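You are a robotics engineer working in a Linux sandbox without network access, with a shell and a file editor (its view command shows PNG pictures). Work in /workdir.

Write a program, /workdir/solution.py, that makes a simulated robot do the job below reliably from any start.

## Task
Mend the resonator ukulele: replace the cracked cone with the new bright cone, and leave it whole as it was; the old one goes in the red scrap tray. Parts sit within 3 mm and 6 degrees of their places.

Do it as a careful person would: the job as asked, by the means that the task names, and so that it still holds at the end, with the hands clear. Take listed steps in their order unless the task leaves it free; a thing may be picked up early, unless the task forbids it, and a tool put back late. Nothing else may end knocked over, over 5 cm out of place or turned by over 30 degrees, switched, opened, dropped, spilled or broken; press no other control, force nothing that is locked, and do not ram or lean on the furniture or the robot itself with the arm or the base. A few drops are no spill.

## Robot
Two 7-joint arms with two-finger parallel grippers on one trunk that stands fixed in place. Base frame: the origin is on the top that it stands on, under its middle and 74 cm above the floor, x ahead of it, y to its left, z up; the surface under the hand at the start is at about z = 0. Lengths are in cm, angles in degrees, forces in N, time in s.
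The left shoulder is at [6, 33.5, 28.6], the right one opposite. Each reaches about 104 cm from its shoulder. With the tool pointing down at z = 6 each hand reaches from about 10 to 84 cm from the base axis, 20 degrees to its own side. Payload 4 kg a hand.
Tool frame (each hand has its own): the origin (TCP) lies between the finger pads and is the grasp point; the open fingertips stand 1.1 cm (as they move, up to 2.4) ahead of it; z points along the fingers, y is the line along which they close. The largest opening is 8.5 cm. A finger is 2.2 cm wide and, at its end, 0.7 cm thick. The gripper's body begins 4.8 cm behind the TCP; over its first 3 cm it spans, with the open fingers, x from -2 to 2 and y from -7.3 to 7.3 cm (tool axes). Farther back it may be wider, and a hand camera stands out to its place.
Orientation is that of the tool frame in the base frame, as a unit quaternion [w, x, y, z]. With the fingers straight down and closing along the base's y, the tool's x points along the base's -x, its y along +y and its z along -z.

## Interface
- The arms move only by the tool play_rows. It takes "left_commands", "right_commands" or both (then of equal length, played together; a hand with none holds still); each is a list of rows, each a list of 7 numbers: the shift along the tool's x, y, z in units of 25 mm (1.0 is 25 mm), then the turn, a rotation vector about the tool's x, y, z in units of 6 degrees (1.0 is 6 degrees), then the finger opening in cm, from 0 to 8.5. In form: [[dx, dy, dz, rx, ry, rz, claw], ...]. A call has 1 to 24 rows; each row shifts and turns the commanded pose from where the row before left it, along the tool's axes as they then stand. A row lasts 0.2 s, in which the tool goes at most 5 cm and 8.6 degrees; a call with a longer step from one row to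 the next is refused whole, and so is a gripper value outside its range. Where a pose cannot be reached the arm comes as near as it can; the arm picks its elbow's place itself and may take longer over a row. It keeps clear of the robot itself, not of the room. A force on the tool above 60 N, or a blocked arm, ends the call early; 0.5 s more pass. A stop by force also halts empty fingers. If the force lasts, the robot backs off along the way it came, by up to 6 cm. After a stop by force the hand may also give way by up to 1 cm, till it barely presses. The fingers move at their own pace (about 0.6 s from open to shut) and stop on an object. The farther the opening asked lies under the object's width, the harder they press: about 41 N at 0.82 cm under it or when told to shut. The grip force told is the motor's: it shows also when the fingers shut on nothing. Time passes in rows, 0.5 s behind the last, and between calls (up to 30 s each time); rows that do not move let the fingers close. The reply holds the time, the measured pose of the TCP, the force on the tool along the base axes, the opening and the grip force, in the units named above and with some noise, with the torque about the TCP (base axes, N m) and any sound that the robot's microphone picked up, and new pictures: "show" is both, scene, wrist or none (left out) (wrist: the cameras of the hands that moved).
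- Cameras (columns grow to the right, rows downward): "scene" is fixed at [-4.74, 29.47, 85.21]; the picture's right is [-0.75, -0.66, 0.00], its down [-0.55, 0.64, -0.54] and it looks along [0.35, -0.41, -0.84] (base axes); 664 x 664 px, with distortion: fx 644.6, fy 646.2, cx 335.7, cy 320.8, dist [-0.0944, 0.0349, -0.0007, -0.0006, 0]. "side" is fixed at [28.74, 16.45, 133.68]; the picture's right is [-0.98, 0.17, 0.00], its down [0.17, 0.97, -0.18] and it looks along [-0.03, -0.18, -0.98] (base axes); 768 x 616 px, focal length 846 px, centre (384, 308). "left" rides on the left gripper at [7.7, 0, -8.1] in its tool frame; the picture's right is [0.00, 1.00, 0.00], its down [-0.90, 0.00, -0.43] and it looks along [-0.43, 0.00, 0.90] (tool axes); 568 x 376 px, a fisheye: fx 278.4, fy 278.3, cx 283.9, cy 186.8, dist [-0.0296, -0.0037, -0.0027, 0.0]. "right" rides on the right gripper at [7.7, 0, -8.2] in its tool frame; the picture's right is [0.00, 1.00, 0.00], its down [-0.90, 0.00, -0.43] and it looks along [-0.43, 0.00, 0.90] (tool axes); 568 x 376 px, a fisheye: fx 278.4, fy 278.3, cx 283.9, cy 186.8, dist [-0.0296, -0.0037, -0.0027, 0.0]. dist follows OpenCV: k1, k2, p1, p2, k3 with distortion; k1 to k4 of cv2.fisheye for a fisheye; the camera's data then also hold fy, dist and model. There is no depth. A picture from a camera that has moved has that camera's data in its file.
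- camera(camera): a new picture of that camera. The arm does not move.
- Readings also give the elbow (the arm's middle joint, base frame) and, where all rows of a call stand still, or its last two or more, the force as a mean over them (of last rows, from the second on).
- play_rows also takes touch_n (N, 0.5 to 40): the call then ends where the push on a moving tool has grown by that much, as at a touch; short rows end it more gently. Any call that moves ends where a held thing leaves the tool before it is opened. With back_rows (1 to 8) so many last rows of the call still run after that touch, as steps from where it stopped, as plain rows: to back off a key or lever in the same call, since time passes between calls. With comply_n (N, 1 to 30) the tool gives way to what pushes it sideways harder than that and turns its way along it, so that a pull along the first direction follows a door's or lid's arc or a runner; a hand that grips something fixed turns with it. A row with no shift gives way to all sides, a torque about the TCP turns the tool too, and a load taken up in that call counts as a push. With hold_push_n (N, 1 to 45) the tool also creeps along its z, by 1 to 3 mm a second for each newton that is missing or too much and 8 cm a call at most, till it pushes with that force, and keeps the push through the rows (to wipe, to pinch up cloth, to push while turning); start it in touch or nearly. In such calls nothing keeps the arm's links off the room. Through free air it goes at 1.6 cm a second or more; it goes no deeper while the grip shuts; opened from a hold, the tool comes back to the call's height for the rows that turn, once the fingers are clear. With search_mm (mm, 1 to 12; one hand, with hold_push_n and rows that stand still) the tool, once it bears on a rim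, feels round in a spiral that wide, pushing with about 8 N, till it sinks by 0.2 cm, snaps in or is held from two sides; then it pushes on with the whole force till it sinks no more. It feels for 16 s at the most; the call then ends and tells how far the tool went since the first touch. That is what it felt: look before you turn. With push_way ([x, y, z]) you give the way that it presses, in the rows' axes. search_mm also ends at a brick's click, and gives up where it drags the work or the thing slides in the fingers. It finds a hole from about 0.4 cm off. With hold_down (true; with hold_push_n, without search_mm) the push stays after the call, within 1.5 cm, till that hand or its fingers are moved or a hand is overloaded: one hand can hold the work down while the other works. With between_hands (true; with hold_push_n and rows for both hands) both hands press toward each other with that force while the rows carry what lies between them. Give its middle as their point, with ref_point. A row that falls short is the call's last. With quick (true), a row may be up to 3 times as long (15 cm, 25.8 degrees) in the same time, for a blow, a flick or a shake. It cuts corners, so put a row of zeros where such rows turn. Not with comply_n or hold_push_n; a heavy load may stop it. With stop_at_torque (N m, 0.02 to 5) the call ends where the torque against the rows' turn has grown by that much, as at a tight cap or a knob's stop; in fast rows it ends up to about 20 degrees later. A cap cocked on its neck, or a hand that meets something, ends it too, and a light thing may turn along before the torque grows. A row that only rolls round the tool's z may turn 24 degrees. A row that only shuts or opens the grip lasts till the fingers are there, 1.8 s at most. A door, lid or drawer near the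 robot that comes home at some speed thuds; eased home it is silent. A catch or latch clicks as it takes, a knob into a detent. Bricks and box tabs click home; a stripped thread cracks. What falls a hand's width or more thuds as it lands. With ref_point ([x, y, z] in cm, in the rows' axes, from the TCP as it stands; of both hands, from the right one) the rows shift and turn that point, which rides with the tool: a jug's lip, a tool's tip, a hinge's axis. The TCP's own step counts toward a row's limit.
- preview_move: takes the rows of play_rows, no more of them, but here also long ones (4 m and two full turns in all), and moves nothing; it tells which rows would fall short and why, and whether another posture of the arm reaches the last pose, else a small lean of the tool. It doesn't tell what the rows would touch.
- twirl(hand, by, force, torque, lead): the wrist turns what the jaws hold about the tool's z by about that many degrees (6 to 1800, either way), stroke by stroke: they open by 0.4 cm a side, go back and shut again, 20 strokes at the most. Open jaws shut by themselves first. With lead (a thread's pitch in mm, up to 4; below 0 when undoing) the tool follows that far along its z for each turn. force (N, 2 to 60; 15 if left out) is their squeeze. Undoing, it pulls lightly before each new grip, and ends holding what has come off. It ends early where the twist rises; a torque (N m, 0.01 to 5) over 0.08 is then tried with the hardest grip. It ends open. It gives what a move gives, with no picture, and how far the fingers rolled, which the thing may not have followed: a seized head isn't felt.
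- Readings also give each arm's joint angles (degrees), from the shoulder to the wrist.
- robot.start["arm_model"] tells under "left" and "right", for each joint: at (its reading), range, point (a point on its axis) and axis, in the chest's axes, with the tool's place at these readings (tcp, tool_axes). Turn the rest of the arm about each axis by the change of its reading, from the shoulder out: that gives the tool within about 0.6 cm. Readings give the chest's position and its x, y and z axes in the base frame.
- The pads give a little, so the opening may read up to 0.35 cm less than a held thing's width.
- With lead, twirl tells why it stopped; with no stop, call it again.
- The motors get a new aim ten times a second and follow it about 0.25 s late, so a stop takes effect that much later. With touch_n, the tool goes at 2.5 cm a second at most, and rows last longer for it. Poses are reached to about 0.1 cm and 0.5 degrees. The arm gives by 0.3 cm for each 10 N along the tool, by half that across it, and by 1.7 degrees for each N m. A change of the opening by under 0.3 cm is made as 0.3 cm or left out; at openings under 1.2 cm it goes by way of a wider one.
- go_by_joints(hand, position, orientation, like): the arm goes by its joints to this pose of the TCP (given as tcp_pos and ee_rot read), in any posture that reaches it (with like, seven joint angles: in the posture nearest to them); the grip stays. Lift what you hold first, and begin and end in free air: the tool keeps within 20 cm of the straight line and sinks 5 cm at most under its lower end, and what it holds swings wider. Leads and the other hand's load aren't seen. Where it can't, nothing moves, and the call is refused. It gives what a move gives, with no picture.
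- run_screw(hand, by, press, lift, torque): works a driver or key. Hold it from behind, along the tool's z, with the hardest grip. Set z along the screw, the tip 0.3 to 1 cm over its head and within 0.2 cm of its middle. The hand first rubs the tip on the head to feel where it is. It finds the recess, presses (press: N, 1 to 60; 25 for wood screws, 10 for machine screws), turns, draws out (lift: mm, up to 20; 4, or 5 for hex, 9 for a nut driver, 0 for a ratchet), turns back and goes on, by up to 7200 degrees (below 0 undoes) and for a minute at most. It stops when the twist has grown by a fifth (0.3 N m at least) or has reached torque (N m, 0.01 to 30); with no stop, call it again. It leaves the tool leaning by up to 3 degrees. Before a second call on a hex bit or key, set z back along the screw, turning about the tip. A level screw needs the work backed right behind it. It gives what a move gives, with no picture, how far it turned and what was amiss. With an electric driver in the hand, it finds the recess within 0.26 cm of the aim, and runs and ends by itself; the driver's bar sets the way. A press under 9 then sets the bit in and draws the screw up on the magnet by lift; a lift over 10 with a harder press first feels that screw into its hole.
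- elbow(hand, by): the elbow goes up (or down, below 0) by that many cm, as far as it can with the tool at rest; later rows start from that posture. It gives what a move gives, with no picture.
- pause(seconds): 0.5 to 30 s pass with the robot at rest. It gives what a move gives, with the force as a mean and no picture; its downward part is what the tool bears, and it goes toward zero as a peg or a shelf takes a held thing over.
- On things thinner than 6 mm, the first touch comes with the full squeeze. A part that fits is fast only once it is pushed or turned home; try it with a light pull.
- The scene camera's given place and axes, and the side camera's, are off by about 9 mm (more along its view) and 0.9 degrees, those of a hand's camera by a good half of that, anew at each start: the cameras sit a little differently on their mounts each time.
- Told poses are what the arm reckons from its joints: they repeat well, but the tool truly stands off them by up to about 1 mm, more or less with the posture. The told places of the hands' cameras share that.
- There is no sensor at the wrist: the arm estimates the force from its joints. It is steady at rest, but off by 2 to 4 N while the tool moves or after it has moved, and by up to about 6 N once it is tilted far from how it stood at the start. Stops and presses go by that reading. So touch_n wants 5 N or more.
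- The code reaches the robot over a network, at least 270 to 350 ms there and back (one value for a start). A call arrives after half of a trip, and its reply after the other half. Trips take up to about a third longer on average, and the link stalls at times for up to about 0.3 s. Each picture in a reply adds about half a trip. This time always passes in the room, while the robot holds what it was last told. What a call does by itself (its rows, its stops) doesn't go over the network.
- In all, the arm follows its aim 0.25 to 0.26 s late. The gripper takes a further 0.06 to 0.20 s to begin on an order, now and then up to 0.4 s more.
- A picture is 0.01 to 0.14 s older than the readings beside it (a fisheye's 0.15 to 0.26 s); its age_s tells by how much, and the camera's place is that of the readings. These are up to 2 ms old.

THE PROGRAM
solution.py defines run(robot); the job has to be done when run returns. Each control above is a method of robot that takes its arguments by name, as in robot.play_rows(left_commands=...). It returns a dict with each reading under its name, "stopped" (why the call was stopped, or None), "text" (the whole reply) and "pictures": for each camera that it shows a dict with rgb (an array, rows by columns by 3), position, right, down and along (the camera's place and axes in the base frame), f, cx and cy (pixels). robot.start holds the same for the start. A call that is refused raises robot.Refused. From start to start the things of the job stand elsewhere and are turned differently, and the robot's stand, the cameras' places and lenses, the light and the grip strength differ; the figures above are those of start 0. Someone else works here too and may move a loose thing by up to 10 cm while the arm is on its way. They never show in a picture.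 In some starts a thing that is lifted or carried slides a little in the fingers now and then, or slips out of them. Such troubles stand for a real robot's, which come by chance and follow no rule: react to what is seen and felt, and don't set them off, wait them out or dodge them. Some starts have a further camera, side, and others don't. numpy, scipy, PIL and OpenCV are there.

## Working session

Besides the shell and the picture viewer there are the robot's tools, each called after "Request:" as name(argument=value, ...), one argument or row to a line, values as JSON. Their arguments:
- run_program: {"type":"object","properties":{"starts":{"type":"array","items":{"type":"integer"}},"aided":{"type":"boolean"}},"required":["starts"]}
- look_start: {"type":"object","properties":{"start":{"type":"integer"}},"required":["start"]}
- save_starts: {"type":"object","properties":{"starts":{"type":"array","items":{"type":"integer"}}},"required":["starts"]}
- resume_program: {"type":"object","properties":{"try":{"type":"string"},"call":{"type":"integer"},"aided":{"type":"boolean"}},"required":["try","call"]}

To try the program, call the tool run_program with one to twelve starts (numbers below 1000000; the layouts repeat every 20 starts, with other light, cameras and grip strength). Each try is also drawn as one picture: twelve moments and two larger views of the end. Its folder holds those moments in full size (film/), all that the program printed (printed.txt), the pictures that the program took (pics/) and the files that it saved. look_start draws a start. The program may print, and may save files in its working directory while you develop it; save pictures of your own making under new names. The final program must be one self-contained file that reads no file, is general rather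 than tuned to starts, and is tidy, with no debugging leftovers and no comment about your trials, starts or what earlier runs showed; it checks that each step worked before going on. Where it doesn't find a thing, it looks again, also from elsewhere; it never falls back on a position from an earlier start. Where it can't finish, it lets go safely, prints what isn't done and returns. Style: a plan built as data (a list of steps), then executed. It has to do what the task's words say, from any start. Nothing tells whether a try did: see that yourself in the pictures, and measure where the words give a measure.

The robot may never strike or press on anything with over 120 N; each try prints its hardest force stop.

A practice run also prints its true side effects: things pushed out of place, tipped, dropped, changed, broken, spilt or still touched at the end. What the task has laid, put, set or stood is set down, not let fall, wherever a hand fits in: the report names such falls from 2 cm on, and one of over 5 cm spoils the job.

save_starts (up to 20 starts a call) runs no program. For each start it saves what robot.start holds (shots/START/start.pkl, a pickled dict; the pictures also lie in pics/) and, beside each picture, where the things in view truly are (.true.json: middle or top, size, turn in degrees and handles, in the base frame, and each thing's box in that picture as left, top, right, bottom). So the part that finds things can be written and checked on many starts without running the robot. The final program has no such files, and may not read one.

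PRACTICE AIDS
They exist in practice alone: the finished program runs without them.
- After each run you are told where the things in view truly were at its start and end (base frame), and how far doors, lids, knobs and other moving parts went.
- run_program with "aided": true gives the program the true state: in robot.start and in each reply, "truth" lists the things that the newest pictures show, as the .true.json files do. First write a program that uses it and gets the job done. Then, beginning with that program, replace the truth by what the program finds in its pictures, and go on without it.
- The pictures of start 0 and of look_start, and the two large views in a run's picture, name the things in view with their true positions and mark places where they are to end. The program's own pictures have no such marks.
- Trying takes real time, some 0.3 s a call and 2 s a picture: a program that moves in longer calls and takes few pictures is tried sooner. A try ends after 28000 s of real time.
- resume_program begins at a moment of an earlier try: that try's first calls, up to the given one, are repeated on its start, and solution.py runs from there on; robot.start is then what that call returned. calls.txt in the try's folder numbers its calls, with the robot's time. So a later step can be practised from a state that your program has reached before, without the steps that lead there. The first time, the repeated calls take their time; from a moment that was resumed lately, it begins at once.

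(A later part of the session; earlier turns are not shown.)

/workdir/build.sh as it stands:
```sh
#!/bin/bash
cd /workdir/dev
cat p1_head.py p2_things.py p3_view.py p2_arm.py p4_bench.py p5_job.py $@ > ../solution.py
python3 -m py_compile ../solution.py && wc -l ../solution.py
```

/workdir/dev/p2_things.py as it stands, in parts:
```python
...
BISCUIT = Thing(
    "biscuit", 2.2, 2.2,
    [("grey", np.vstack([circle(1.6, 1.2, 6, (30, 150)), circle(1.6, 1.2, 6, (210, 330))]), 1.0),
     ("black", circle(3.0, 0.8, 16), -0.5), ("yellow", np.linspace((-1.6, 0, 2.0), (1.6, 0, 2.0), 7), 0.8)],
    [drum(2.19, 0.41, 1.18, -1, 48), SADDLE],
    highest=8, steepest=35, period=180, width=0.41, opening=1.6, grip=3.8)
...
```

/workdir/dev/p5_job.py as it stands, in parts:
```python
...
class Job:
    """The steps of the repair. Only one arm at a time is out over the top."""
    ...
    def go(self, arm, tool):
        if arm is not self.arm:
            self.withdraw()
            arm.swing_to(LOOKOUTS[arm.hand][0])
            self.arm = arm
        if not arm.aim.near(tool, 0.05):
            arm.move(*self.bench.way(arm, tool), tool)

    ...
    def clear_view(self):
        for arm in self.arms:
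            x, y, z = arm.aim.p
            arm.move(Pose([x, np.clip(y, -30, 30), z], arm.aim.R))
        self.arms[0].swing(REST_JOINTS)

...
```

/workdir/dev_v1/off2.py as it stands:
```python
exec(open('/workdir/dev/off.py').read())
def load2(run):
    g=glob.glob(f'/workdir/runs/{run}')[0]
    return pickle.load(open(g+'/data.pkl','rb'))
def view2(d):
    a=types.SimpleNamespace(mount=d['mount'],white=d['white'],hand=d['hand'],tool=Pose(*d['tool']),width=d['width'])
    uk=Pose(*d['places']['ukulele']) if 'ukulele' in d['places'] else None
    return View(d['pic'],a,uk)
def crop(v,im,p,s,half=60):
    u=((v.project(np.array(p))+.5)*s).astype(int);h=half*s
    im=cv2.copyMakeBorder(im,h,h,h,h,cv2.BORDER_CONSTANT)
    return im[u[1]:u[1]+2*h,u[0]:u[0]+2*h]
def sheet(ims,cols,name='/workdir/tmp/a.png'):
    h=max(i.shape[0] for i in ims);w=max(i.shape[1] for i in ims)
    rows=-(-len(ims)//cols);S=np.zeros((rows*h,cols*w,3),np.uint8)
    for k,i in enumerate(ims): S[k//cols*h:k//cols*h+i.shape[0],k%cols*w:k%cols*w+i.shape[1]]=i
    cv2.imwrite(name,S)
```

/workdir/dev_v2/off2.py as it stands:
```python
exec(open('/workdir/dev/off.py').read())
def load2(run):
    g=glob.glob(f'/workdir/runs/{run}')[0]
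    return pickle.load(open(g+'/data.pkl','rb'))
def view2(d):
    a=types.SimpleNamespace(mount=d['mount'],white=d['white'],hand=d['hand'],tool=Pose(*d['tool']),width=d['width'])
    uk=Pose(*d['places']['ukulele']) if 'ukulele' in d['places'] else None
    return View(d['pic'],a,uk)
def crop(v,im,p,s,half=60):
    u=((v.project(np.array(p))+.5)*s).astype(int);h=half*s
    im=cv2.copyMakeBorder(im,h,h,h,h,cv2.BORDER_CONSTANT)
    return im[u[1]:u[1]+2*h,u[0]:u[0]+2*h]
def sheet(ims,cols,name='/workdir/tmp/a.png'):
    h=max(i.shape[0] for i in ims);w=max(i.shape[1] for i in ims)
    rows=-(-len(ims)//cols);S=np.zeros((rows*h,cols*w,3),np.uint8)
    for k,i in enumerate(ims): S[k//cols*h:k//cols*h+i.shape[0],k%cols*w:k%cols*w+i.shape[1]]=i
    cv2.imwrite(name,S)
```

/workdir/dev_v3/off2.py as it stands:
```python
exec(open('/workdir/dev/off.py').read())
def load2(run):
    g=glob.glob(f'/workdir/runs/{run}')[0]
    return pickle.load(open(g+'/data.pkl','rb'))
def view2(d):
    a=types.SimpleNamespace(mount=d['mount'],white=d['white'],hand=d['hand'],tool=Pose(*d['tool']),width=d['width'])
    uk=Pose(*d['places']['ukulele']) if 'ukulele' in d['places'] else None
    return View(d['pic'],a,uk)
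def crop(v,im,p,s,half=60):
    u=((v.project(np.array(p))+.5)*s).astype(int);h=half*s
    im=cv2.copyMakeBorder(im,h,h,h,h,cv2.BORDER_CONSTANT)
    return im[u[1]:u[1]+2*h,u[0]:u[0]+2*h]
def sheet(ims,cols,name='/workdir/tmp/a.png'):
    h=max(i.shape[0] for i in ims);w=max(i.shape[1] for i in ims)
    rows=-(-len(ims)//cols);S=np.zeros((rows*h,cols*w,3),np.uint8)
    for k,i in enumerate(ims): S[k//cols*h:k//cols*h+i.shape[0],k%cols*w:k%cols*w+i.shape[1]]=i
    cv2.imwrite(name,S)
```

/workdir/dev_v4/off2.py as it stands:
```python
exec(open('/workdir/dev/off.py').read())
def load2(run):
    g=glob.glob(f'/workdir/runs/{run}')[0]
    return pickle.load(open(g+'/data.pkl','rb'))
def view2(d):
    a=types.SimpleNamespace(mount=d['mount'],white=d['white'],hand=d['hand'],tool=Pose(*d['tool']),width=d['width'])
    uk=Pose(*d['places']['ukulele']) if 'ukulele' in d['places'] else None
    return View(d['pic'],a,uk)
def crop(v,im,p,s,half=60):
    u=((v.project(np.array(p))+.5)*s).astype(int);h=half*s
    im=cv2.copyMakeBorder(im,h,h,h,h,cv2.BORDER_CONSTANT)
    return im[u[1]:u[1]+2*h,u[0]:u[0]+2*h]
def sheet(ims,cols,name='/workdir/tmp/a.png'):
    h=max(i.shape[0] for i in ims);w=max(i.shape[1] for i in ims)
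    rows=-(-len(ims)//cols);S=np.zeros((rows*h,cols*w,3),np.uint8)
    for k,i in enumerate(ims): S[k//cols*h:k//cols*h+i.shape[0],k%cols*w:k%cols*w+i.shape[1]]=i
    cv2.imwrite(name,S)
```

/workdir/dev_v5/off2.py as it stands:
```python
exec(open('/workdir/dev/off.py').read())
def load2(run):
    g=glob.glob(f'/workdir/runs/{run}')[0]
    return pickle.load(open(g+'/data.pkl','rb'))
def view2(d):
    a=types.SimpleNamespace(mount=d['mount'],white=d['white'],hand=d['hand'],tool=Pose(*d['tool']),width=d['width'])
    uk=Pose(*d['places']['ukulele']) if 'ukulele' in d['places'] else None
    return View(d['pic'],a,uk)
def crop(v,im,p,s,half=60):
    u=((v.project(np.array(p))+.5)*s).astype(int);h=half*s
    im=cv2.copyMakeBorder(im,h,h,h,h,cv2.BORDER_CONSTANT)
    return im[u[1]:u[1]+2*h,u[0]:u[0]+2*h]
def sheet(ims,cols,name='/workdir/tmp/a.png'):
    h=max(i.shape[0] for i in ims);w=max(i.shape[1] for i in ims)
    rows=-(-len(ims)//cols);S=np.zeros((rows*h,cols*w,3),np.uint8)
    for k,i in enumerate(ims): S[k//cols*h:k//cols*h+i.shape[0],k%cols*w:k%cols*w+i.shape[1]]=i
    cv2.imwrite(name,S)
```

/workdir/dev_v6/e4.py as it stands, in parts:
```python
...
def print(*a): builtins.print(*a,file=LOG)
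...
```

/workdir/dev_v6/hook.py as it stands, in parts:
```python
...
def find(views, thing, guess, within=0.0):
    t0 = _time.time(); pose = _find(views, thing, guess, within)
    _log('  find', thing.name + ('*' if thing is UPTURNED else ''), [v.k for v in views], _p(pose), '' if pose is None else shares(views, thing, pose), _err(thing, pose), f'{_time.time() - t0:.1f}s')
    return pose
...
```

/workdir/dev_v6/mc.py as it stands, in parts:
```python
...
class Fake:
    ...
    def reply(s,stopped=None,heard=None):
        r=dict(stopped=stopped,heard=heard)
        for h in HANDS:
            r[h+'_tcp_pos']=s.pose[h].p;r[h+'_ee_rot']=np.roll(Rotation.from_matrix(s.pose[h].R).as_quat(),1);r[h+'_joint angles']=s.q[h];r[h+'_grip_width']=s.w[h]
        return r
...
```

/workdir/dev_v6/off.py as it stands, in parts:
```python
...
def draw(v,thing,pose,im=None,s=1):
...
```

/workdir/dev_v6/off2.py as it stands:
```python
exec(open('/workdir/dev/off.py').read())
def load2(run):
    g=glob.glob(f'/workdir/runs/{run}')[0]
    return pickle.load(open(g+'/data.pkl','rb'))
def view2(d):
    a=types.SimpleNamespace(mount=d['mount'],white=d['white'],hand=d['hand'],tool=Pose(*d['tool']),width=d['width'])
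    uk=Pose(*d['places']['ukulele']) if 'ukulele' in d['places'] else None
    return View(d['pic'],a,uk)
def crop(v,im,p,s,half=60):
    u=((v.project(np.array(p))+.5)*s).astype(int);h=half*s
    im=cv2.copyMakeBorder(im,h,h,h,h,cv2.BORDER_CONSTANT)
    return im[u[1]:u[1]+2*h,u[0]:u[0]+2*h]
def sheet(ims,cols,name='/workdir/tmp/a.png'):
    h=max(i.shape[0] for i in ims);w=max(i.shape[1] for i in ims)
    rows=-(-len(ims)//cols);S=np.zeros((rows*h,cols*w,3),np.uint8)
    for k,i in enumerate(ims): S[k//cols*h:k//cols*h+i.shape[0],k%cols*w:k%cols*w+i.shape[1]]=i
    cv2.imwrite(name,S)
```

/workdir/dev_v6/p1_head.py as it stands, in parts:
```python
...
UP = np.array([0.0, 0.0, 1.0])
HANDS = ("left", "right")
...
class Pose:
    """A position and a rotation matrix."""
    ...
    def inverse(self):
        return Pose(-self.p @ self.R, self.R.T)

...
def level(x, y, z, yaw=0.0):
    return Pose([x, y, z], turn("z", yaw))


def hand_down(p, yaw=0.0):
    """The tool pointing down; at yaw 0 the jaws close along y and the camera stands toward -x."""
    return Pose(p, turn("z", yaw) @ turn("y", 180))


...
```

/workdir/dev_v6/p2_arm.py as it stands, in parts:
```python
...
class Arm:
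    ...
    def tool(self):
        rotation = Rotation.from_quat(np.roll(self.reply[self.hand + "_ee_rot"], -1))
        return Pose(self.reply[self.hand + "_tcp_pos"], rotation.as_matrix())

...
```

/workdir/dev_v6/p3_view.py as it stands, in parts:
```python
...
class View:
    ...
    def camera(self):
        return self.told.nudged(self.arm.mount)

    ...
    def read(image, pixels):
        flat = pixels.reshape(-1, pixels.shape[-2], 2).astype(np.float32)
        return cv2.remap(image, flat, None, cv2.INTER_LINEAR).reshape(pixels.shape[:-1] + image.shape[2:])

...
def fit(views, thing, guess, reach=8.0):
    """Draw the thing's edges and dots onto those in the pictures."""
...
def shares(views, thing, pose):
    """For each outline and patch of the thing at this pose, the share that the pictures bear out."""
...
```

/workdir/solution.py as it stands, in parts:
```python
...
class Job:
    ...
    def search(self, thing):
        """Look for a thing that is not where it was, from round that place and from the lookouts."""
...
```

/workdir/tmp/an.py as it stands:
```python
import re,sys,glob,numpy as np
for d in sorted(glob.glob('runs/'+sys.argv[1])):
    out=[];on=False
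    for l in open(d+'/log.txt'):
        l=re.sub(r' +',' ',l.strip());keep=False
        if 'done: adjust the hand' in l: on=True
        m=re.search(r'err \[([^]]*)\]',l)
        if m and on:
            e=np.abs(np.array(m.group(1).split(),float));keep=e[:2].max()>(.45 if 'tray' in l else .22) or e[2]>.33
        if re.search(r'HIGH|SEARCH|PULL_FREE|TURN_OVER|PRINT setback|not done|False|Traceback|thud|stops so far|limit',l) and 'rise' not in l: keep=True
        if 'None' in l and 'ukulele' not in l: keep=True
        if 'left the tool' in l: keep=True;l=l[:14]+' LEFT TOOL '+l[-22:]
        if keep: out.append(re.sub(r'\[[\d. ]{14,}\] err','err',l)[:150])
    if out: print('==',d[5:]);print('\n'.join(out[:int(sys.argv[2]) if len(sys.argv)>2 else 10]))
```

```bash
cd /workdir && python3 tmp/an.py '047_*' 12; grep -c ELBOW runs/047_*/log.txt | tr '\n' ' '; grep ELBOW runs/047_*/log.txt | cut -c1-140 | head
```

```text
== 047_start412
[ 78 155.2] te LEFT TOOL e'] [39.78 3.87 11.56]
[ 78 155.2] PRINT setback (lift off the biscuit): the biscuit slipped out of the fingers
== 047_start413
[196 359.2] te LEFT TOOL '] [52.29 31.47 13.23]
[196 359.2] PRINT setback (put the cover plate back): the cover plate slipped out of the fingers
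== 047_start416
[174 321.9] find biscuit [49, 50] [39.94 -4.43 5.53] tilt 0.0 yaw -0.2 err [ 0.24 0.17 -0.57] true tilt 0 yaw 0 0.2s
[174 321.9] seated biscuit False [ 0.26 0.13 -0.57] tilt 0.0 yaw -0.0
[174 321.9] PRINT setback (set the biscuit on the cone): the biscuit does not sit in its place
runs/047_start412/log.txt:16 runs/047_start413/log.txt:0 runs/047_start414/log.txt:0 runs/047_start415/log.txt:0 runs/047_start416/log.txt:8 runs/047_start417/log.txt:0 runs/047_start418/log.txt:9 runs/047_start419/log.txt:0 runs/047_start420/log.txt:8 runs/047_start421/log.txt:0 runs/047_start422/log.txt:0 runs/047_start423/log.txt:0 runs/047_start412/log.txt:[ 54  116.1]    ELBOW left [34.89, 37.89, 58.7] [57.99 37.99  6.51] 0
runs/047_start412/log.txt:[ 56  117.8]    ELBOW left [34.91, 38.01, 58.82] [57.97 37.99  6.5 ] 0
runs/047_start412/log.txt:[ 57  119.0]    ELBOW left [35.39, 38.0, 58.3] [57.99 38.02  5.49] 0
runs/047_start412/log.txt:[ 59  120.7]    ELBOW left [35.39, 38.0, 58.3] [58.01 38.03  5.56] 0
runs/047_start412/log.txt:[ 60  123.3]    ELBOW left [35.9, 37.7, 57.81] [58.08 38.05  4.55] 0
runs/047_start412/log.txt:[ 61  124.3]    ELBOW left [35.9, 37.7, 57.81] [58.04 38.04  4.62] 0
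runs/047_start412/log.txt:[ 62  125.5]    ELBOW left [35.9, 37.7, 57.81] [58.04 38.04  4.65] 0
runs/047_start412/log.txt:[ 63  127.6]    ELBOW left [32.11, 37.59, 61.31] [58.06 38.07 12.7 ] 0
runs/047_start412/log.txt:[227  434.2]    ELBOW left [32.2, 37.89, 61.1] [58.06 38.02 12.44] 0
runs/047_start412/log.txt:[228  435.5]    ELBOW left [32.19, 37.9, 61.21] [58.05 38.03 12.46] 0
```

```bash
cd /workdir && for s in 414 417 423; do echo == $s; grep -E 'bright cone|choose|grip|release|lower' runs/047_start$s/log.txt | awk '/SEAT bright/{f=1} /seated bright/{if(f){print;exit}} f' | sed -E 's/ +/ /g' | cut -c1-190; done
```

```text
== 414
[120 239.5] SEAT bright cone
[120 239.5] choose left cost 3.8 yaw 0 lean 0 -> [34.78 -9.57 3.4 ] tilt 0.0 yaw 0.0 0.1s
[124 248.3] TAKE bright cone
[124 248.3] choose left cost 3.8 yaw 0 lean 0 -> [34.73 -9.53 3.4 ] tilt 0.0 yaw -0.0 0.1s
[129 258.3] find bright cone [36, 37] [22.27 11.48 -0.01] tilt 0.0 yaw 0.0 [0.98 0.87 0.91 0.99 1. ] err [-0.03 -0.02 -0.06] true tilt 0 yaw 0 0.1s
[131 261.9] find bright cone [38] [23.74 19.27 0.04] tilt 0.0 yaw 0.0 [0.98 0.85 0.95 0.97 0.98] err [-0.06 -0.03 -0.01] true tilt 0 yaw 1 0.3s
[132 264.8] choose left cost 5.8 yaw 0 lean 15 -> [34.73 -9.53 3.4 ] tilt 0.0 yaw -0.0 0.1s
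[137 272.9] find bright cone [39, 40] [23.74 19.26 0.05] tilt 0.0 yaw 0.0 [0.99 0.64 1. 0.99 1. ] err [-0.06 -0.04 -0. ] true tilt 0 yaw 1 0.1s
[139 276.5] find bright cone [41] [23.74 19.28 0.01] tilt 0.0 yaw 0.0 [0.98 0.82 0.97 0.97 1. ] err [-0.06 -0.02 -0.04] true tilt 0 yaw 1 0.1s
[139 276.5] find bright cone [39, 40, 41] [23.74 19.27 0.03] tilt 0.0 yaw 0.0 [0.99 0.7 0.99 0.98 1. ] err [-0.06 -0.03 -0.02] true tilt 0 yaw 1 0.1s
[144 283.6] grip 42 [-0.59 -0.01 4.68] tilt 15.0 w 3.8 err [-0. -0.02 0. ] true tilt 0 yaw 1
[147 292.9] grip 43 [-0.59 -0.01 4.62] tilt 14.2 w 3.77 err [ 0. -0.03 0.03] true tilt 1 yaw 5
[150 296.3] grip 44 [-0.62 -0.01 4.57] tilt 14.4 w 3.77 err [-0.01 0.02 0.03] true tilt 0 yaw 6
[152 302.8] lower [34.73 -9.53 3.4 ] 0.08 
[152 302.8] release [34.79 -9.53 3.48] tilt 0.1 yaw 0.0 err [-0.01 -0.03 0.03] true tilt 0 yaw 6
[159 312.6] find bright cone [45, 46] [34.77 -9.57 3.46] tilt 0.0 yaw 0.0 [0.96 0.8 0.95 0.93 1. ] err [-0.03 -0.07 0.01] true tilt 0 yaw 6 0.1s
[159 312.6] seated bright cone True [ 0.03 -0.04 0.06] tilt 0.0 yaw 0.1
== 417
[117 215.0] SEAT bright cone
[117 215.0] choose left cost 4.3 yaw -0 lean 0 -> [39.76 -4.46 3.4 ] tilt 0.0 yaw -0.1 0.1s
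[121 222.2] TAKE bright cone
[121 222.2] choose left cost 4.3 yaw -0 lean 0 -> [39.68 -4.36 3.4 ] tilt 0.0 yaw -0.3 0.1s
[126 232.1] find bright cone [36, 37] [27.29 16.56 0.01] tilt 0.0 yaw -0.1 [0.95 0.78 0.91 0.99 1. ] err [-0.01 0.06 -0.04] true tilt 0 yaw 0 0.1s
[128 235.6] find bright cone [38] [27.31 16.58 0.03] tilt 0.0 yaw -0.1 [0.93 0.88 0.9 0.97 0.99] err [ 0.01 0.08 -0.02] true tilt 0 yaw 0 0.1s
[128 235.6] find bright cone [36, 37, 38] [27.31 16.57 0.02] tilt 0.0 yaw -0.1 [0.95 0.79 0.91 0.99 1. ] err [ 0.01 0.07 -0.03] true tilt 0 yaw 0 0.1s
[133 242.5] grip 39 [0. 0.09 4.5 ] tilt 0.4 w 3.79 err [-0.02 0.09 -0.01] true tilt 0 yaw 0
[136 249.7] grip 40 [0. 0.1 4.52] tilt 0.3 w 3.77 err [ 0.04 0.04 -0.03] true tilt 0 yaw -6
[139 252.8] grip 41 [0.01 0.07 4.46] tilt 0.3 w 3.77 err [ 0.04 0.09 -0.02] true tilt 0 yaw -6
[141 259.3] lower [39.68 -4.36 3.4 ] 0.05 
[141 259.3] release [39.68 -4.39 3.45] tilt 0.2 yaw -0.1 err [-0.02 0.01 -0. ] true tilt 0 yaw -6
[148 268.6] find bright cone [42, 43] [39.67 -4.42 3.44] tilt 0.0 yaw -0.1 [0.93 0.84 0.99 0.91 1. ] err [-0.03 0.08 -0.01] true tilt 0 yaw -6 0.1s
[148 268.6] seated bright cone True [-0.01 -0.06 0.04] tilt 0.0 yaw 0.2
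== 423
[123 241.9] SEAT bright cone
[123 241.9] choose left cost 3.8 yaw -0 lean 0 -> [39.81 -4.48 3.4 ] tilt 0.0 yaw -0.0 0.1s
[127 249.2] TAKE bright cone
[127 249.2] choose left cost 3.8 yaw -0 lean 0 -> [39.67 -4.49 3.4 ] tilt 0.0 yaw -0.3 0.1s
[132 258.9] find bright cone [36, 37] [27.25 16.51 -0.03] tilt 0.0 yaw -0.0 [0.96 0.89 0.89 1. 1. ] err [-0.05 0.01 -0.08] true tilt 0 yaw 0 0.1s
[134 262.5] find bright cone [38] [27.24 16.51 -0.01] tilt 0.0 yaw -0.0 [0.92 0.93 0.89 0.97 0.96] err [-0.06 0.01 -0.06] true tilt 0 yaw 0 0.1s
[134 262.5] find bright cone [36, 37, 38] [27.25 16.51 -0.02] tilt 0.0 yaw -0.0 [0.95 0.92 0.88 0.99 0.99] err [-0.05 0.01 -0.07] true tilt 0 yaw 0 0.1s
[139 269.5] grip 39 [0.08 0.01 4.51] tilt 0.2 w 3.8 err [-0.05 0.05 -0.04] true tilt 0 yaw 0
[142 276.8] grip 40 [ 0.03 -0.01 4.49] tilt 0.3 w 3.72 err [-0.06 -0.01 -0. ] true tilt 0 yaw 9
[145 280.0] grip 41 [ 0.07 -0.01 4.54] tilt 0.3 w 3.72 err [-0.04 0.03 -0.02] true tilt 0 yaw 9
[147 286.9] lower [39.67 -4.49 3.4 ] -0.02 
[147 286.9] release [39.69 -4.52 3.38] tilt 0.2 yaw -0.1 err [-0.11 -0.02 -0.07] true tilt 0 yaw 13
[154 296.1] find bright cone [42, 43] [39.7 -4.42 3.36] tilt 0.0 yaw -0.1 [0.92 0.87 0.88 0.91 1. ] err [-0. -0.02 -0.09] true tilt 0 yaw 13 0.1s
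[154 296.1] seated bright cone True [ 0.03 0.06 -0.04] tilt 0.0 yaw 0.1
```

```bash
cd /workdir && awk '/SEAT biscuit/{f=1} /SEAT cover/{exit} f' runs/047_start416/log.txt | grep -v ELBOW | sed -E 's/ +/ /g' | cut -c1-170; cat > tmp/b12.py <<'E'
exec(open('/workdir/dev/off2.py').read())
D=load2('047_start416');ims=[]
vs=[view2(D[49]),view2(D[50])];t=D[50]['truth']['bridge biscuit']
g=Pose(*D[50]['places']['biscuit']);print(g.p,t)
p=fit(vs,BISCUIT,g);print(p.p,p.tilt,shares(vs,BISCUIT,p))
q=find(vs,BISCUIT,g,15.);print(q.p,q.tilt,shares(vs,BISCUIT,q))
T=level(*t['centre'][:2],6.1,0);print(shares(vs,BISCUIT,T))
for v in vs:
  for pp in (q,T):
    im=cv2.resize(np.clip(v.raw,0,255).astype(np.uint8)[...,::-1],None,fx=4,fy=4,interpolation=cv2.INTER_CUBIC)
    ims.append(crop(v,draw(v,BISCUIT,pp,im,4),pp.p+1*UP,4,45))
sheet(ims,2)
E
python3 tmp/b12.py
```

```text
[148 279.2] SEAT biscuit
[148 279.2] choose left cost 0.2 yaw -0 lean 0 -> [39.7 -4.55 6.1 ] tilt 0.0 yaw -0.2 0.0s
[152 284.9] find ukulele [44, 45] [39.72 -4.53 0. ] tilt 0.0 yaw -0.2 [0.93 0.94 0.56 0.99 0.93] err [-0.03 -0.03 0. ] true tilt 0 yaw 0 0.2s
[152 284.9] find bright cone [44, 45] [39.67 -4.57 3.43] tilt 0.0 yaw -0.1 [0.91 0.89 0.99 0.91 1. ] err [-0.03 -0.07 -0.02] true tilt 0 yaw 0 0.1s
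[152 284.9] seated bright cone True [-0.05 -0.05 0.03] tilt 0.0 yaw 0.0
[152 284.9] TAKE biscuit
[152 284.9] choose left cost 0.2 yaw -0 lean 0 -> [39.69 -4.56 6.1 ] tilt 0.0 yaw -0.2 0.0s
[158 295.1] find biscuit [46, 47] [39.81 8.95 6.59] tilt 0.0 yaw 0.5 [0.76 0.86 1. 0.77 1. ] err [-0.09 -0.05 0.09] true tilt 0 yaw 0 0.2s
[160 298.9] find biscuit [48] [39.83 8.97 6.52] tilt 0.0 yaw -0.1 [0.7 0.98 0.88 0.62 1. ] err [-0.07 -0.03 0.02] true tilt 0 yaw 0 0.1s
[160 298.9] find biscuit [46, 47, 48] [39.82 8.96 6.56] tilt 0.0 yaw 0.1 [0.74 0.9 0.97 0.73 1. ] err [-0.08 -0.04 0.06] true tilt 0 yaw 0 0.1s
[164 305.2] grip 48 [ 0.05 -0.01 3.82] tilt 0.2 w 0.4 err [0.01 0.01 0.06] true tilt 1 yaw 0
[164 305.2] PUT
[165 308.4] grip 48 [ 0.05 -0.01 3.82] tilt 0.2 w 0.4 err [-0.02 -0.05 0.02] true tilt 1 yaw 0
[167 312.6] lower [39.69 -4.56 6.1 ] -0.04 
[167 312.6] release [39.7 -4.59 6.06] tilt 0.3 yaw -0.1 err [-0. 0.01 -0.04] true tilt 0 yaw 0
[174 321.9] find biscuit [49, 50] [39.94 -4.43 5.53] tilt 0.0 yaw -0.2 [0.86 0.87 1. 0.95 1. ] err [ 0.24 0.17 -0.57] true tilt 0 yaw 0 0.2s
[174 321.9] seated biscuit False [ 0.26 0.13 -0.57] tilt 0.0 yaw -0.0
[174 321.9] !! seat the biscuit does not sit in its place
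[174 321.9] PRINT setback (set the biscuit on the cone): the biscuit does not sit in its place
[174 321.9] FREE_HAND
[174 321.9] PRINT done: recover from the setback
[174 321.9] SEAT biscuit
[174 321.9] SET_ASIDE biscuit
[174 321.9] TAKE biscuit
[174 321.9] choose left cost 0.2 yaw -0 lean 0 -> [39.76 8.97 6.5 ] tilt 0.0 yaw -0.2 0.0s
[180 330.9] find biscuit [51, 52] [39.77 -4.59 5.93] tilt 0.0 yaw -0.0 [0.97 0.89 1. 0.96 1. ] err [ 0.07 0.01 -0.17] true tilt 0 yaw 0 0.2s
[182 334.5] find biscuit [53] [39.76 -4.6 6.02] tilt 0.0 yaw -0.3 [0.96 0.98 0.88 0.8 1. ] err [ 0.06 -0. -0.08] true tilt 0 yaw 0 0.1s
[182 334.5] find biscuit [51, 52, 53] [39.76 -4.6 5.97] tilt 0.0 yaw -0.1 [0.98 0.9 0.97 0.91 1. ] err [ 0.06 0. -0.13] true tilt 0 yaw 0 0.1s
[186 340.8] grip 53 [-0.03 -0.03 3.88] tilt 0.2 w 0.4 err [ 0.06 -0.04 -0.14] true tilt 0 yaw 0
[186 340.8] PUT
[187 344.3] grip 53 [-0.03 -0.03 3.88] tilt 0.2 w 0.4 err [ 0.02 -0.07 -0.05] true tilt 0 yaw 0
[189 347.9] lower [39.76 8.97 6.5 ] -0.09 
[189 347.9] release [39.73 8.9 6.41] tilt 0.2 yaw -0.4 err [ 0.03 -0.1 -0.09] true tilt 0 yaw 0
[193 352.4] find biscuit [54] [39.76 8.97 6.57] tilt 0.0 yaw 0.4 [0.75 0.93 1. 0.83 1. ] err [-0.04 -0.03 0.07] true tilt 0 yaw 0 0.1s
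[193 352.4] choose left cost 0.2 yaw 0 lean 0 -> [39.69 -4.56 6.1 ] tilt 0.0 yaw -0.2 0.0s
[197 359.1] find ukulele [55, 56] [39.72 -4.52 0. ] tilt 0.0 yaw -0.2 [0.94 0.92 0.54 0.98 0.94] err [-0.02 -0.02 0. ] true tilt 0 yaw 0 0.2s
[197 359.1] find bright cone [55, 56] [39.73 -4.59 3.37] tilt 0.0 yaw -0.1 [0.98 0.88 0.95 0.88 1. ] err [ 0.03 0.01 -0.08] true tilt 0 yaw 0 0.1s
[197 359.1] seated bright cone True [ 0.01 -0.07 -0.03] tilt 0.0 yaw 0.0
[197 359.1] TAKE biscuit
[197 359.1] choose left cost 0.2 yaw 0 lean 0 -> [39.73 -4.57 6.1 ] tilt 0.0 yaw -0.2 0.0s
[203 369.1] find biscuit [57, 58] [39.75 8.93 6.54] tilt 0.0 yaw 0.3 [0.78 0.88 1. 0.85 1. ] err [-0.05 -0.07 0.04] true tilt 0 yaw 0 0.2s
[205 372.9] find biscuit [59] [39.76 8.94 6.53] tilt 0.0 yaw 0.1 [0.73 0.98 0.88 0.58 1. ] err [-0.04 -0.06 0.03] true tilt 0 yaw 0 0.1s
[205 372.9] find biscuit [57, 58, 59] [39.76 8.93 6.52] tilt 0.0 yaw 0.2 [0.76 0.92 0.97 0.77 1. ] err [-0.04 -0.07 0.02] true tilt 0 yaw 0 0.1s
[209 379.2] grip 59 [ 0.04 -0.06 3.79] tilt 0.4 w 0.4 err [-0.07 -0.1 0.03] true tilt 1 yaw 0
[209 379.2] PUT
[210 382.7] grip 59 [ 0.04 -0.06 3.79] tilt 0.4 w 0.4 err [-0.04 -0.08 -0.05] true tilt 1 yaw 0
[212 386.6] lower [39.73 -4.57 6.1 ] -0.05 
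[212 386.6] release [39.76 -4.54 6.05] tilt 0.2 yaw -0.3 err [-0.04 -0.05 -0.05] true tilt 0 yaw 0
[219 395.9] find biscuit [60, 61] [39.78 -4.55 6.08] tilt 0.0 yaw -0.0 [0.98 0.88 1. 0.94 1. ] err [-0.02 -0.05 -0.02] true tilt 0 yaw 0 0.3s
[219 395.9] seated biscuit True [ 0.05 0.02 -0.02] tilt 0.0 yaw 0.1
[219 395.9] PRINT done: set the biscuit on the cone
[39.7  -4.59  6.06] {'name': 'bridge biscuit', 'centre': [39.7, -4.6, 7.2], 'size': [4.4, 4.4, 2.2], 'yaw': -90.0, 'tilt': 0, 'foot_top_z': [6.1, 8.3]}
[39.97 -4.43  5.53] 1.4043097723514069 [0.88 0.87 1.   0.95 1.  ]
[39.94 -4.43  5.53] 0.0 [0.86 0.87 1.   0.95 1.  ]
[0.66 0.49 1.   0.96 1.  ]
```

View /workdir/tmp/a.png

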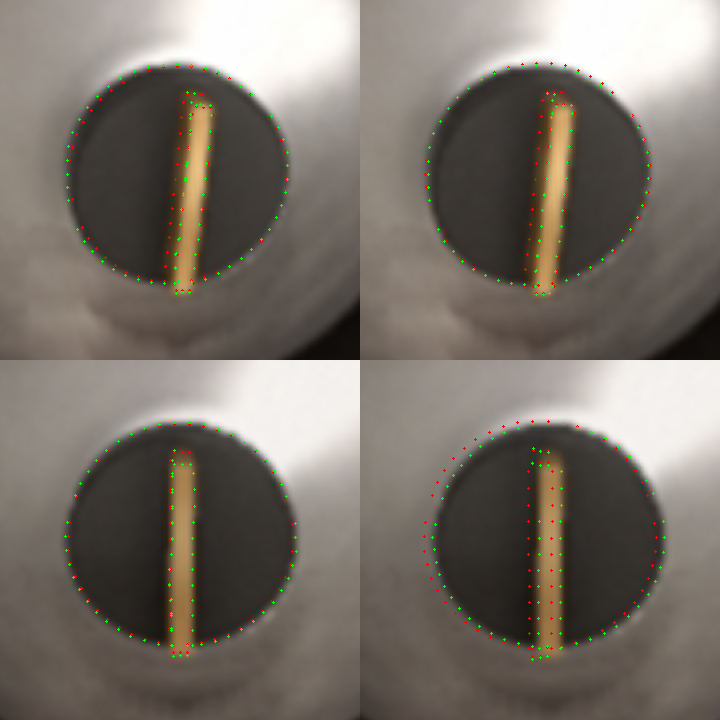

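```bash
cd /workdir && cat > tmp/b13.py <<'E'
exec(open('/workdir/dev/off2.py').read())
D=load2('047_start416')
for k in range(42,62):
    d=D[k];t=Pose(*d['tool']);pic=d['pic']
    print(k,d['n'],t.p,t.inverse()(np.array(pic['position'])),pic.get('age_s'))
E
python3 tmp/b13.py; sed -n 166,178p runs/047_start416/calls.txt | cut -c1-260
```

```text
42 146 [39.69 -9.55 15.93] [ 7.7   0.03 -8.12] 0.205
43 148 [39.74 -4.52 16.1 ] [ 7.73 -0.03 -8.08] 0.2
44 150 [39.65 -9.52 17.35] [ 7.74  0.03 -8.18] 0.224
45 152 [39.72 -4.55 17.44] [ 7.74 -0.05 -8.08] 0.209
46 156 [39.76  3.95 18.34] [ 7.73  0.01 -8.16] 0.215
47 158 [39.76  8.96 18.37] [ 7.7  -0.02 -8.12] 0.2
48 160 [39.77  9.   12.9 ] [ 7.73 -0.   -8.14] 0.209
49 172 [39.69 -9.61 17.86] [ 7.71  0.02 -8.17] 0.217
50 174 [39.68 -4.65 18.01] [ 7.67  0.14 -8.1 ] 0.202
51 178 [39.9 -9.4 17.3] [ 7.74  0.01 -8.13] 0.227
52 180 [39.94 -4.42 17.44] [ 7.74  0.01 -8.09] 0.212
53 182 [39.78 -4.55 12.16] [ 7.75 -0.   -8.17] 0.225
54 193 [39.71  8.9  18.39] [ 7.69  0.   -8.13] 0.204
55 195 [39.71 -9.48 17.3 ] [ 7.7   0.02 -8.16] 0.217
56 197 [39.7  -4.46 17.37] [ 7.73 -0.   -8.12] 0.225
57 201 [39.79  3.99 18.34] [ 7.72 -0.   -8.15] 0.201
58 203 [39.79  9.01 18.41] [ 7.73 -0.06 -8.13] 0.219
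59 205 [39.79  8.98 12.76] [ 7.74 -0.04 -8.17] 0.199
60 217 [39.7  -9.5  17.91] [ 7.72  0.01 -8.13] 0.217
61 219 [39.69 -4.52 17.92] [ 7.73 -0.06 -8.15] 0.215
166 309.5 s play_rows
167 312.6 s play_rows
168 313.6 s play_rows
169 314.8 s play_rows
170 316.9 s play_rows
171 319.1 s play_rows
172 319.5 s camera
173 321.9 s play_rows
174 322.3 s camera
175 324.6 s play_rows
176 325.8 s play_rows
177 328.1 s play_rows
178 328.4 s camera
```

```bash
cd /workdir && cat > tmp/b14.py <<'E'
exec(open('/workdir/dev/off2.py').read())
A=[]
for run in sorted(glob.glob('/workdir/runs/047_*')):
    D=load2(run.split('/')[-1])
    for h in HANDS:
        a=np.array([Pose(*d['tool']).inverse()(np.array(d['pic']['position'])) for d in D if d['hand']==h]);A.append(a-np.median(a,0))
A=np.vstack(A);n=np.linalg.norm(A,axis=1);print(len(A),A.std(0),np.percentile(n,[50,90,99,100]))
E
python3 tmp/b14.py
cat dev/p1_head.py dev/p2_things.py dev/p3_view.py dev/p2_arm.py dev/p4_bench.py dev/p5_job.py > solution.py
cat >> solution.py <<'E'

def run(robot):
    np.set_printoptions(precision=3, suppress=True)
    job = Job(robot); job.clear_view(); arm = job.arms[0]
    job.go(arm, hand_down([39.7, -9.5, 18]))
    for y in (-4.5, -9.5, -4.5):
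        job.go(arm, hand_down([39.7, y, 18]))
        print('after move', arm.reply['t'], arm.tool.p, arm.tool([7.7, 0, -8.1]))
        for k in range(4):
            r = robot.camera(camera='left'); print('   ', r['t'], np.array(r['pictures']['left']['position']), r.get('left_tcp_pos'))
E
```

```text
786 [0.02 0.03 0.03] [0.04 0.06 0.1  0.16]
```

Request:
run_program(
  starts=[416],
  aided=true,
)

```text
start 416: the program crashed; ended at 15 s after 7 calls; force stops 0; side effects: none; picture: runs/048_start416/film.png
truly, at the start (base frame, cm): bright cone middle [27.3, 16.5, 1.6], turned -90.0 degrees; bridge biscuit middle [39.8, -4.5, 7.2], turned -90.0 degrees; cover plate middle [39.8, -4.5, 7.4], turned -90.0 degrees; cracked cone middle [39.8, -4.5, 5.0], turned -90.0 degrees; red scrap tray top [31.3, -28.0, 0.4], turned 90.0 degrees; resonator ukulele middle [39.8, 14.5, 3.5], turned -90.0 degrees; ukulele leaflet middle [62.1, 4.4, 13.3], turned -90.0 degrees; red scrap tray middle [31.3, -28.0, 1.0], turned -90.0 degrees
truly, at the end (base frame, cm): bright cone middle [27.3, 16.5, 1.6], turned -90.0 degrees; bridge biscuit middle [39.8, -4.5, 7.2], turned -90.0 degrees; cover plate middle [39.8, -4.5, 7.4], turned -90.0 degrees; cracked cone middle [39.8, -4.5, 5.0], turned -90.0 degrees; red scrap tray top [31.3, -28.0, 0.4], turned 90.0 degrees; resonator ukulele middle [39.8, 14.5, 3.5], turned -90.0 degrees; red scrap tray middle [31.3, -28.0, 1.0], turned -90.0 degrees; ukulele leaflet middle [62.1, 4.4, 13.3], turned -90.0 degrees
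Traceback (most recent call last):
  File "solution.py", line 1502, in run
    job.go(arm, hand_down([39.7, -9.5, 18]))
    ~~~~~~^^^^^^^^^^^^^^^^^^^^^^^^^^^^^^^^^^
  File "solution.py", line 1023, in go
    arm.move(*self.bench.way(arm, tool), tool)
    ~~~~~~~~^^^^^^^^^^^^^^^^^^^^^^^^^^^^^^^^^^
  File "solution.py", line 800, in move
    raise Trouble(f"the {self.hand} hand did not get there: {stopped or 'it fell short'}")
<run_path>.Trouble: the left hand did not get there: it fell short
```

```bash
cd /workdir && sed -i 's/job.clear_view(); arm = job.arms\[0\]/job.clear_view(); job.go(job.arms[1], LOOKOUTS["right"][0]); arm = job.arms[0]/' solution.py && tail -12 solution.py
```

```text
            print("the hands could not be cleared:", trouble)
        print("not done:", "; ".join(step.words for step in todo))

def run(robot):
    np.set_printoptions(precision=3, suppress=True)
    job = Job(robot); job.clear_view(); job.go(job.arms[1], LOOKOUTS["right"][0]); arm = job.arms[0]
    job.go(arm, hand_down([39.7, -9.5, 18]))
    for y in (-4.5, -9.5, -4.5):
        job.go(arm, hand_down([39.7, y, 18]))
        print('after move', arm.reply['t'], arm.tool.p, arm.tool([7.7, 0, -8.1]))
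        for k in range(4):
            r = robot.camera(camera='left'); print('   ', r['t'], np.array(r['pictures']['left']['position']), r.get('left_tcp_pos'))
```

Request:
run_program(
  starts=[416],
  aided=true,
)

```text
start 416: the program crashed; ended at 31 s after 15 calls; force stops 0; side effects: none; picture: runs/049_start416/film.png
truly, at the start (base frame, cm): bright cone middle [27.3, 16.5, 1.6], turned -90.0 degrees; bridge biscuit middle [39.8, -4.5, 7.2], turned -90.0 degrees; cover plate middle [39.8, -4.5, 7.4], turned -90.0 degrees; cracked cone middle [39.8, -4.5, 5.0], turned -90.0 degrees; red scrap tray top [31.3, -28.0, 0.4], turned 90.0 degrees; resonator ukulele middle [39.8, 14.5, 3.5], turned -90.0 degrees; ukulele leaflet middle [62.1, 4.4, 13.3], turned -90.0 degrees; red scrap tray middle [31.3, -28.0, 1.0], turned -90.0 degrees
truly, at the end (base frame, cm): bright cone middle [27.3, 16.5, 1.6], turned -90.0 degrees; bridge biscuit middle [39.8, -4.5, 7.2], turned -90.0 degrees; cover plate middle [39.8, -4.5, 7.4], turned -90.0 degrees; cracked cone middle [39.8, -4.5, 5.0], turned -90.0 degrees; red scrap tray top [31.3, -28.0, 0.4], turned 90.0 degrees; resonator ukulele middle [39.8, 14.5, 3.5], turned -90.0 degrees; ukulele leaflet middle [62.1, 4.4, 13.3], turned -90.0 degrees; red scrap tray middle [31.3, -28.0, 1.0], turned -90.0 degrees
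after move 30.1 [39.61 -4.53 18.03] [31.943 -4.482 26.161]
Traceback (most recent call last):
  File "solution.py", line 1507, in run
    r = robot.camera(camera='left'); print('   ', r['t'], np.array(r['pictures']['left']['position']), r.get('left_tcp_pos'))
                                                  ~^^^^^
KeyError: 't'
```

```bash
cd /workdir && sed -i "s/print('   ', r\['t'\], np.array(r\['pictures'\]\['left'\]\['position'\]), r.get('left_tcp_pos'))/print('   ', np.array(r['pictures']['left']['position']))/" solution.py && tail -2 solution.py
```

```text
        for k in range(4):
            r = robot.camera(camera='left'); print('   ', np.array(r['pictures']['left']['position']))
```

Request:
run_program(
  starts=[416],
  aided=true,
)

```text
start 416: the program ran to its end; ended at 41 s after 28 calls; force stops 0; side effects: none; picture: runs/050_start416/film.png
truly, at the start (base frame, cm): bright cone middle [27.3, 16.5, 1.6], turned -90.0 degrees; bridge biscuit middle [39.8, -4.5, 7.2], turned -90.0 degrees; cover plate middle [39.8, -4.5, 7.4], turned -90.0 degrees; cracked cone middle [39.8, -4.5, 5.0], turned -90.0 degrees; red scrap tray top [31.3, -28.0, 0.4], turned 90.0 degrees; resonator ukulele middle [39.8, 14.5, 3.5], turned -90.0 degrees; ukulele leaflet middle [62.1, 4.4, 13.3], turned -90.0 degrees; red scrap tray middle [31.3, -28.0, 1.0], turned -90.0 degrees
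truly, at the end (base frame, cm): bright cone middle [27.3, 16.5, 1.6], turned -90.0 degrees; bridge biscuit middle [39.8, -4.5, 7.2], turned -90.0 degrees; cover plate middle [39.8, -4.5, 7.4], turned -90.0 degrees; cracked cone middle [39.8, -4.5, 5.0], turned -90.0 degrees; red scrap tray top [31.3, -28.0, 0.4], turned 90.0 degrees; resonator ukulele middle [39.8, 14.5, 3.5], turned -90.0 degrees; ukulele leaflet middle [62.1, 4.4, 13.3], turned -90.0 degrees; red scrap tray middle [31.3, -28.0, 1.0], turned -90.0 degrees
after move 30.0 [39.71 -4.46 18.07] [31.994 -4.475 26.155]
    [31.97 -4.5  26.18]
    [31.97 -4.5  26.16]
    [31.97 -4.5  26.16]
    [31.97 -4.5  26.16]
after move 34.3 [39.7  -9.52 17.95] [32.    -9.535 26.05 ]
    [31.97 -9.51 26.09]
    [31.98 -9.51 26.11]
    [31.98 -9.51 26.11]
    [31.98 -9.51 26.1 ]
after move 38.6 [39.76 -4.46 18.09] [32.06  -4.398 26.19 ]
    [32.01 -4.46 26.21]
    [32.01 -4.46 26.2 ]
    [32.01 -4.46 26.2 ]
    [32.01 -4.46 26.21]
```

```bash
cd /workdir && ./build.sh && rm -rf dev_v7 && cp -r dev dev_v7 && python3 - <<'E'
import ast,re
src=open('solution.py').read();t=ast.parse(src)
names=set()
for n in ast.walk(t):
    if isinstance(n,(ast.FunctionDef,ast.ClassDef)): names.add(n.name)
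    if isinstance(n,ast.Name) and isinstance(n.ctx,ast.Store): names.add(n.id)
    if isinstance(n,ast.alias): names.add(n.asname or n.name)
    if isinstance(n,ast.Attribute) and isinstance(n.ctx,ast.Store): names.add(n.attr)
print('once only:',[k for k in sorted(names) if len(re.findall(r'\b'+re.escape(k)+r'\b',src))<2])
for f in ast.walk(t):
    if isinstance(f,ast.FunctionDef):
        st={n.id for n in ast.walk(f) if isinstance(n,ast.Name) and isinstance(n.ctx,ast.Store)}|{a.arg for a in f.args.args}
        ld={n.id for n in ast.walk(f) if isinstance(n,ast.Name) and isinstance(n.ctx,ast.Load)}
        u=st-ld-{'_','self'}
        if u: print(f.name,u)
print('long',[i for i,l in enumerate(src.split('\n'),1) if len(l)>120])
print([l for l in src.split('\n') if re.search(r'open\(|truth|pickle|print\(|\btrial|\bstart \d|debug',l)])
E
```

```text
1497 ../solution.py
once only: ['__call__', '__mul__']
long []
['            print("done:", todo.pop(0).words)', '            print(f"setback ({step.words}): {trouble}")', '            print("the hands could not be cleared:", trouble)', '        print("not done:", "; ".join(step.words for step in todo))']
```

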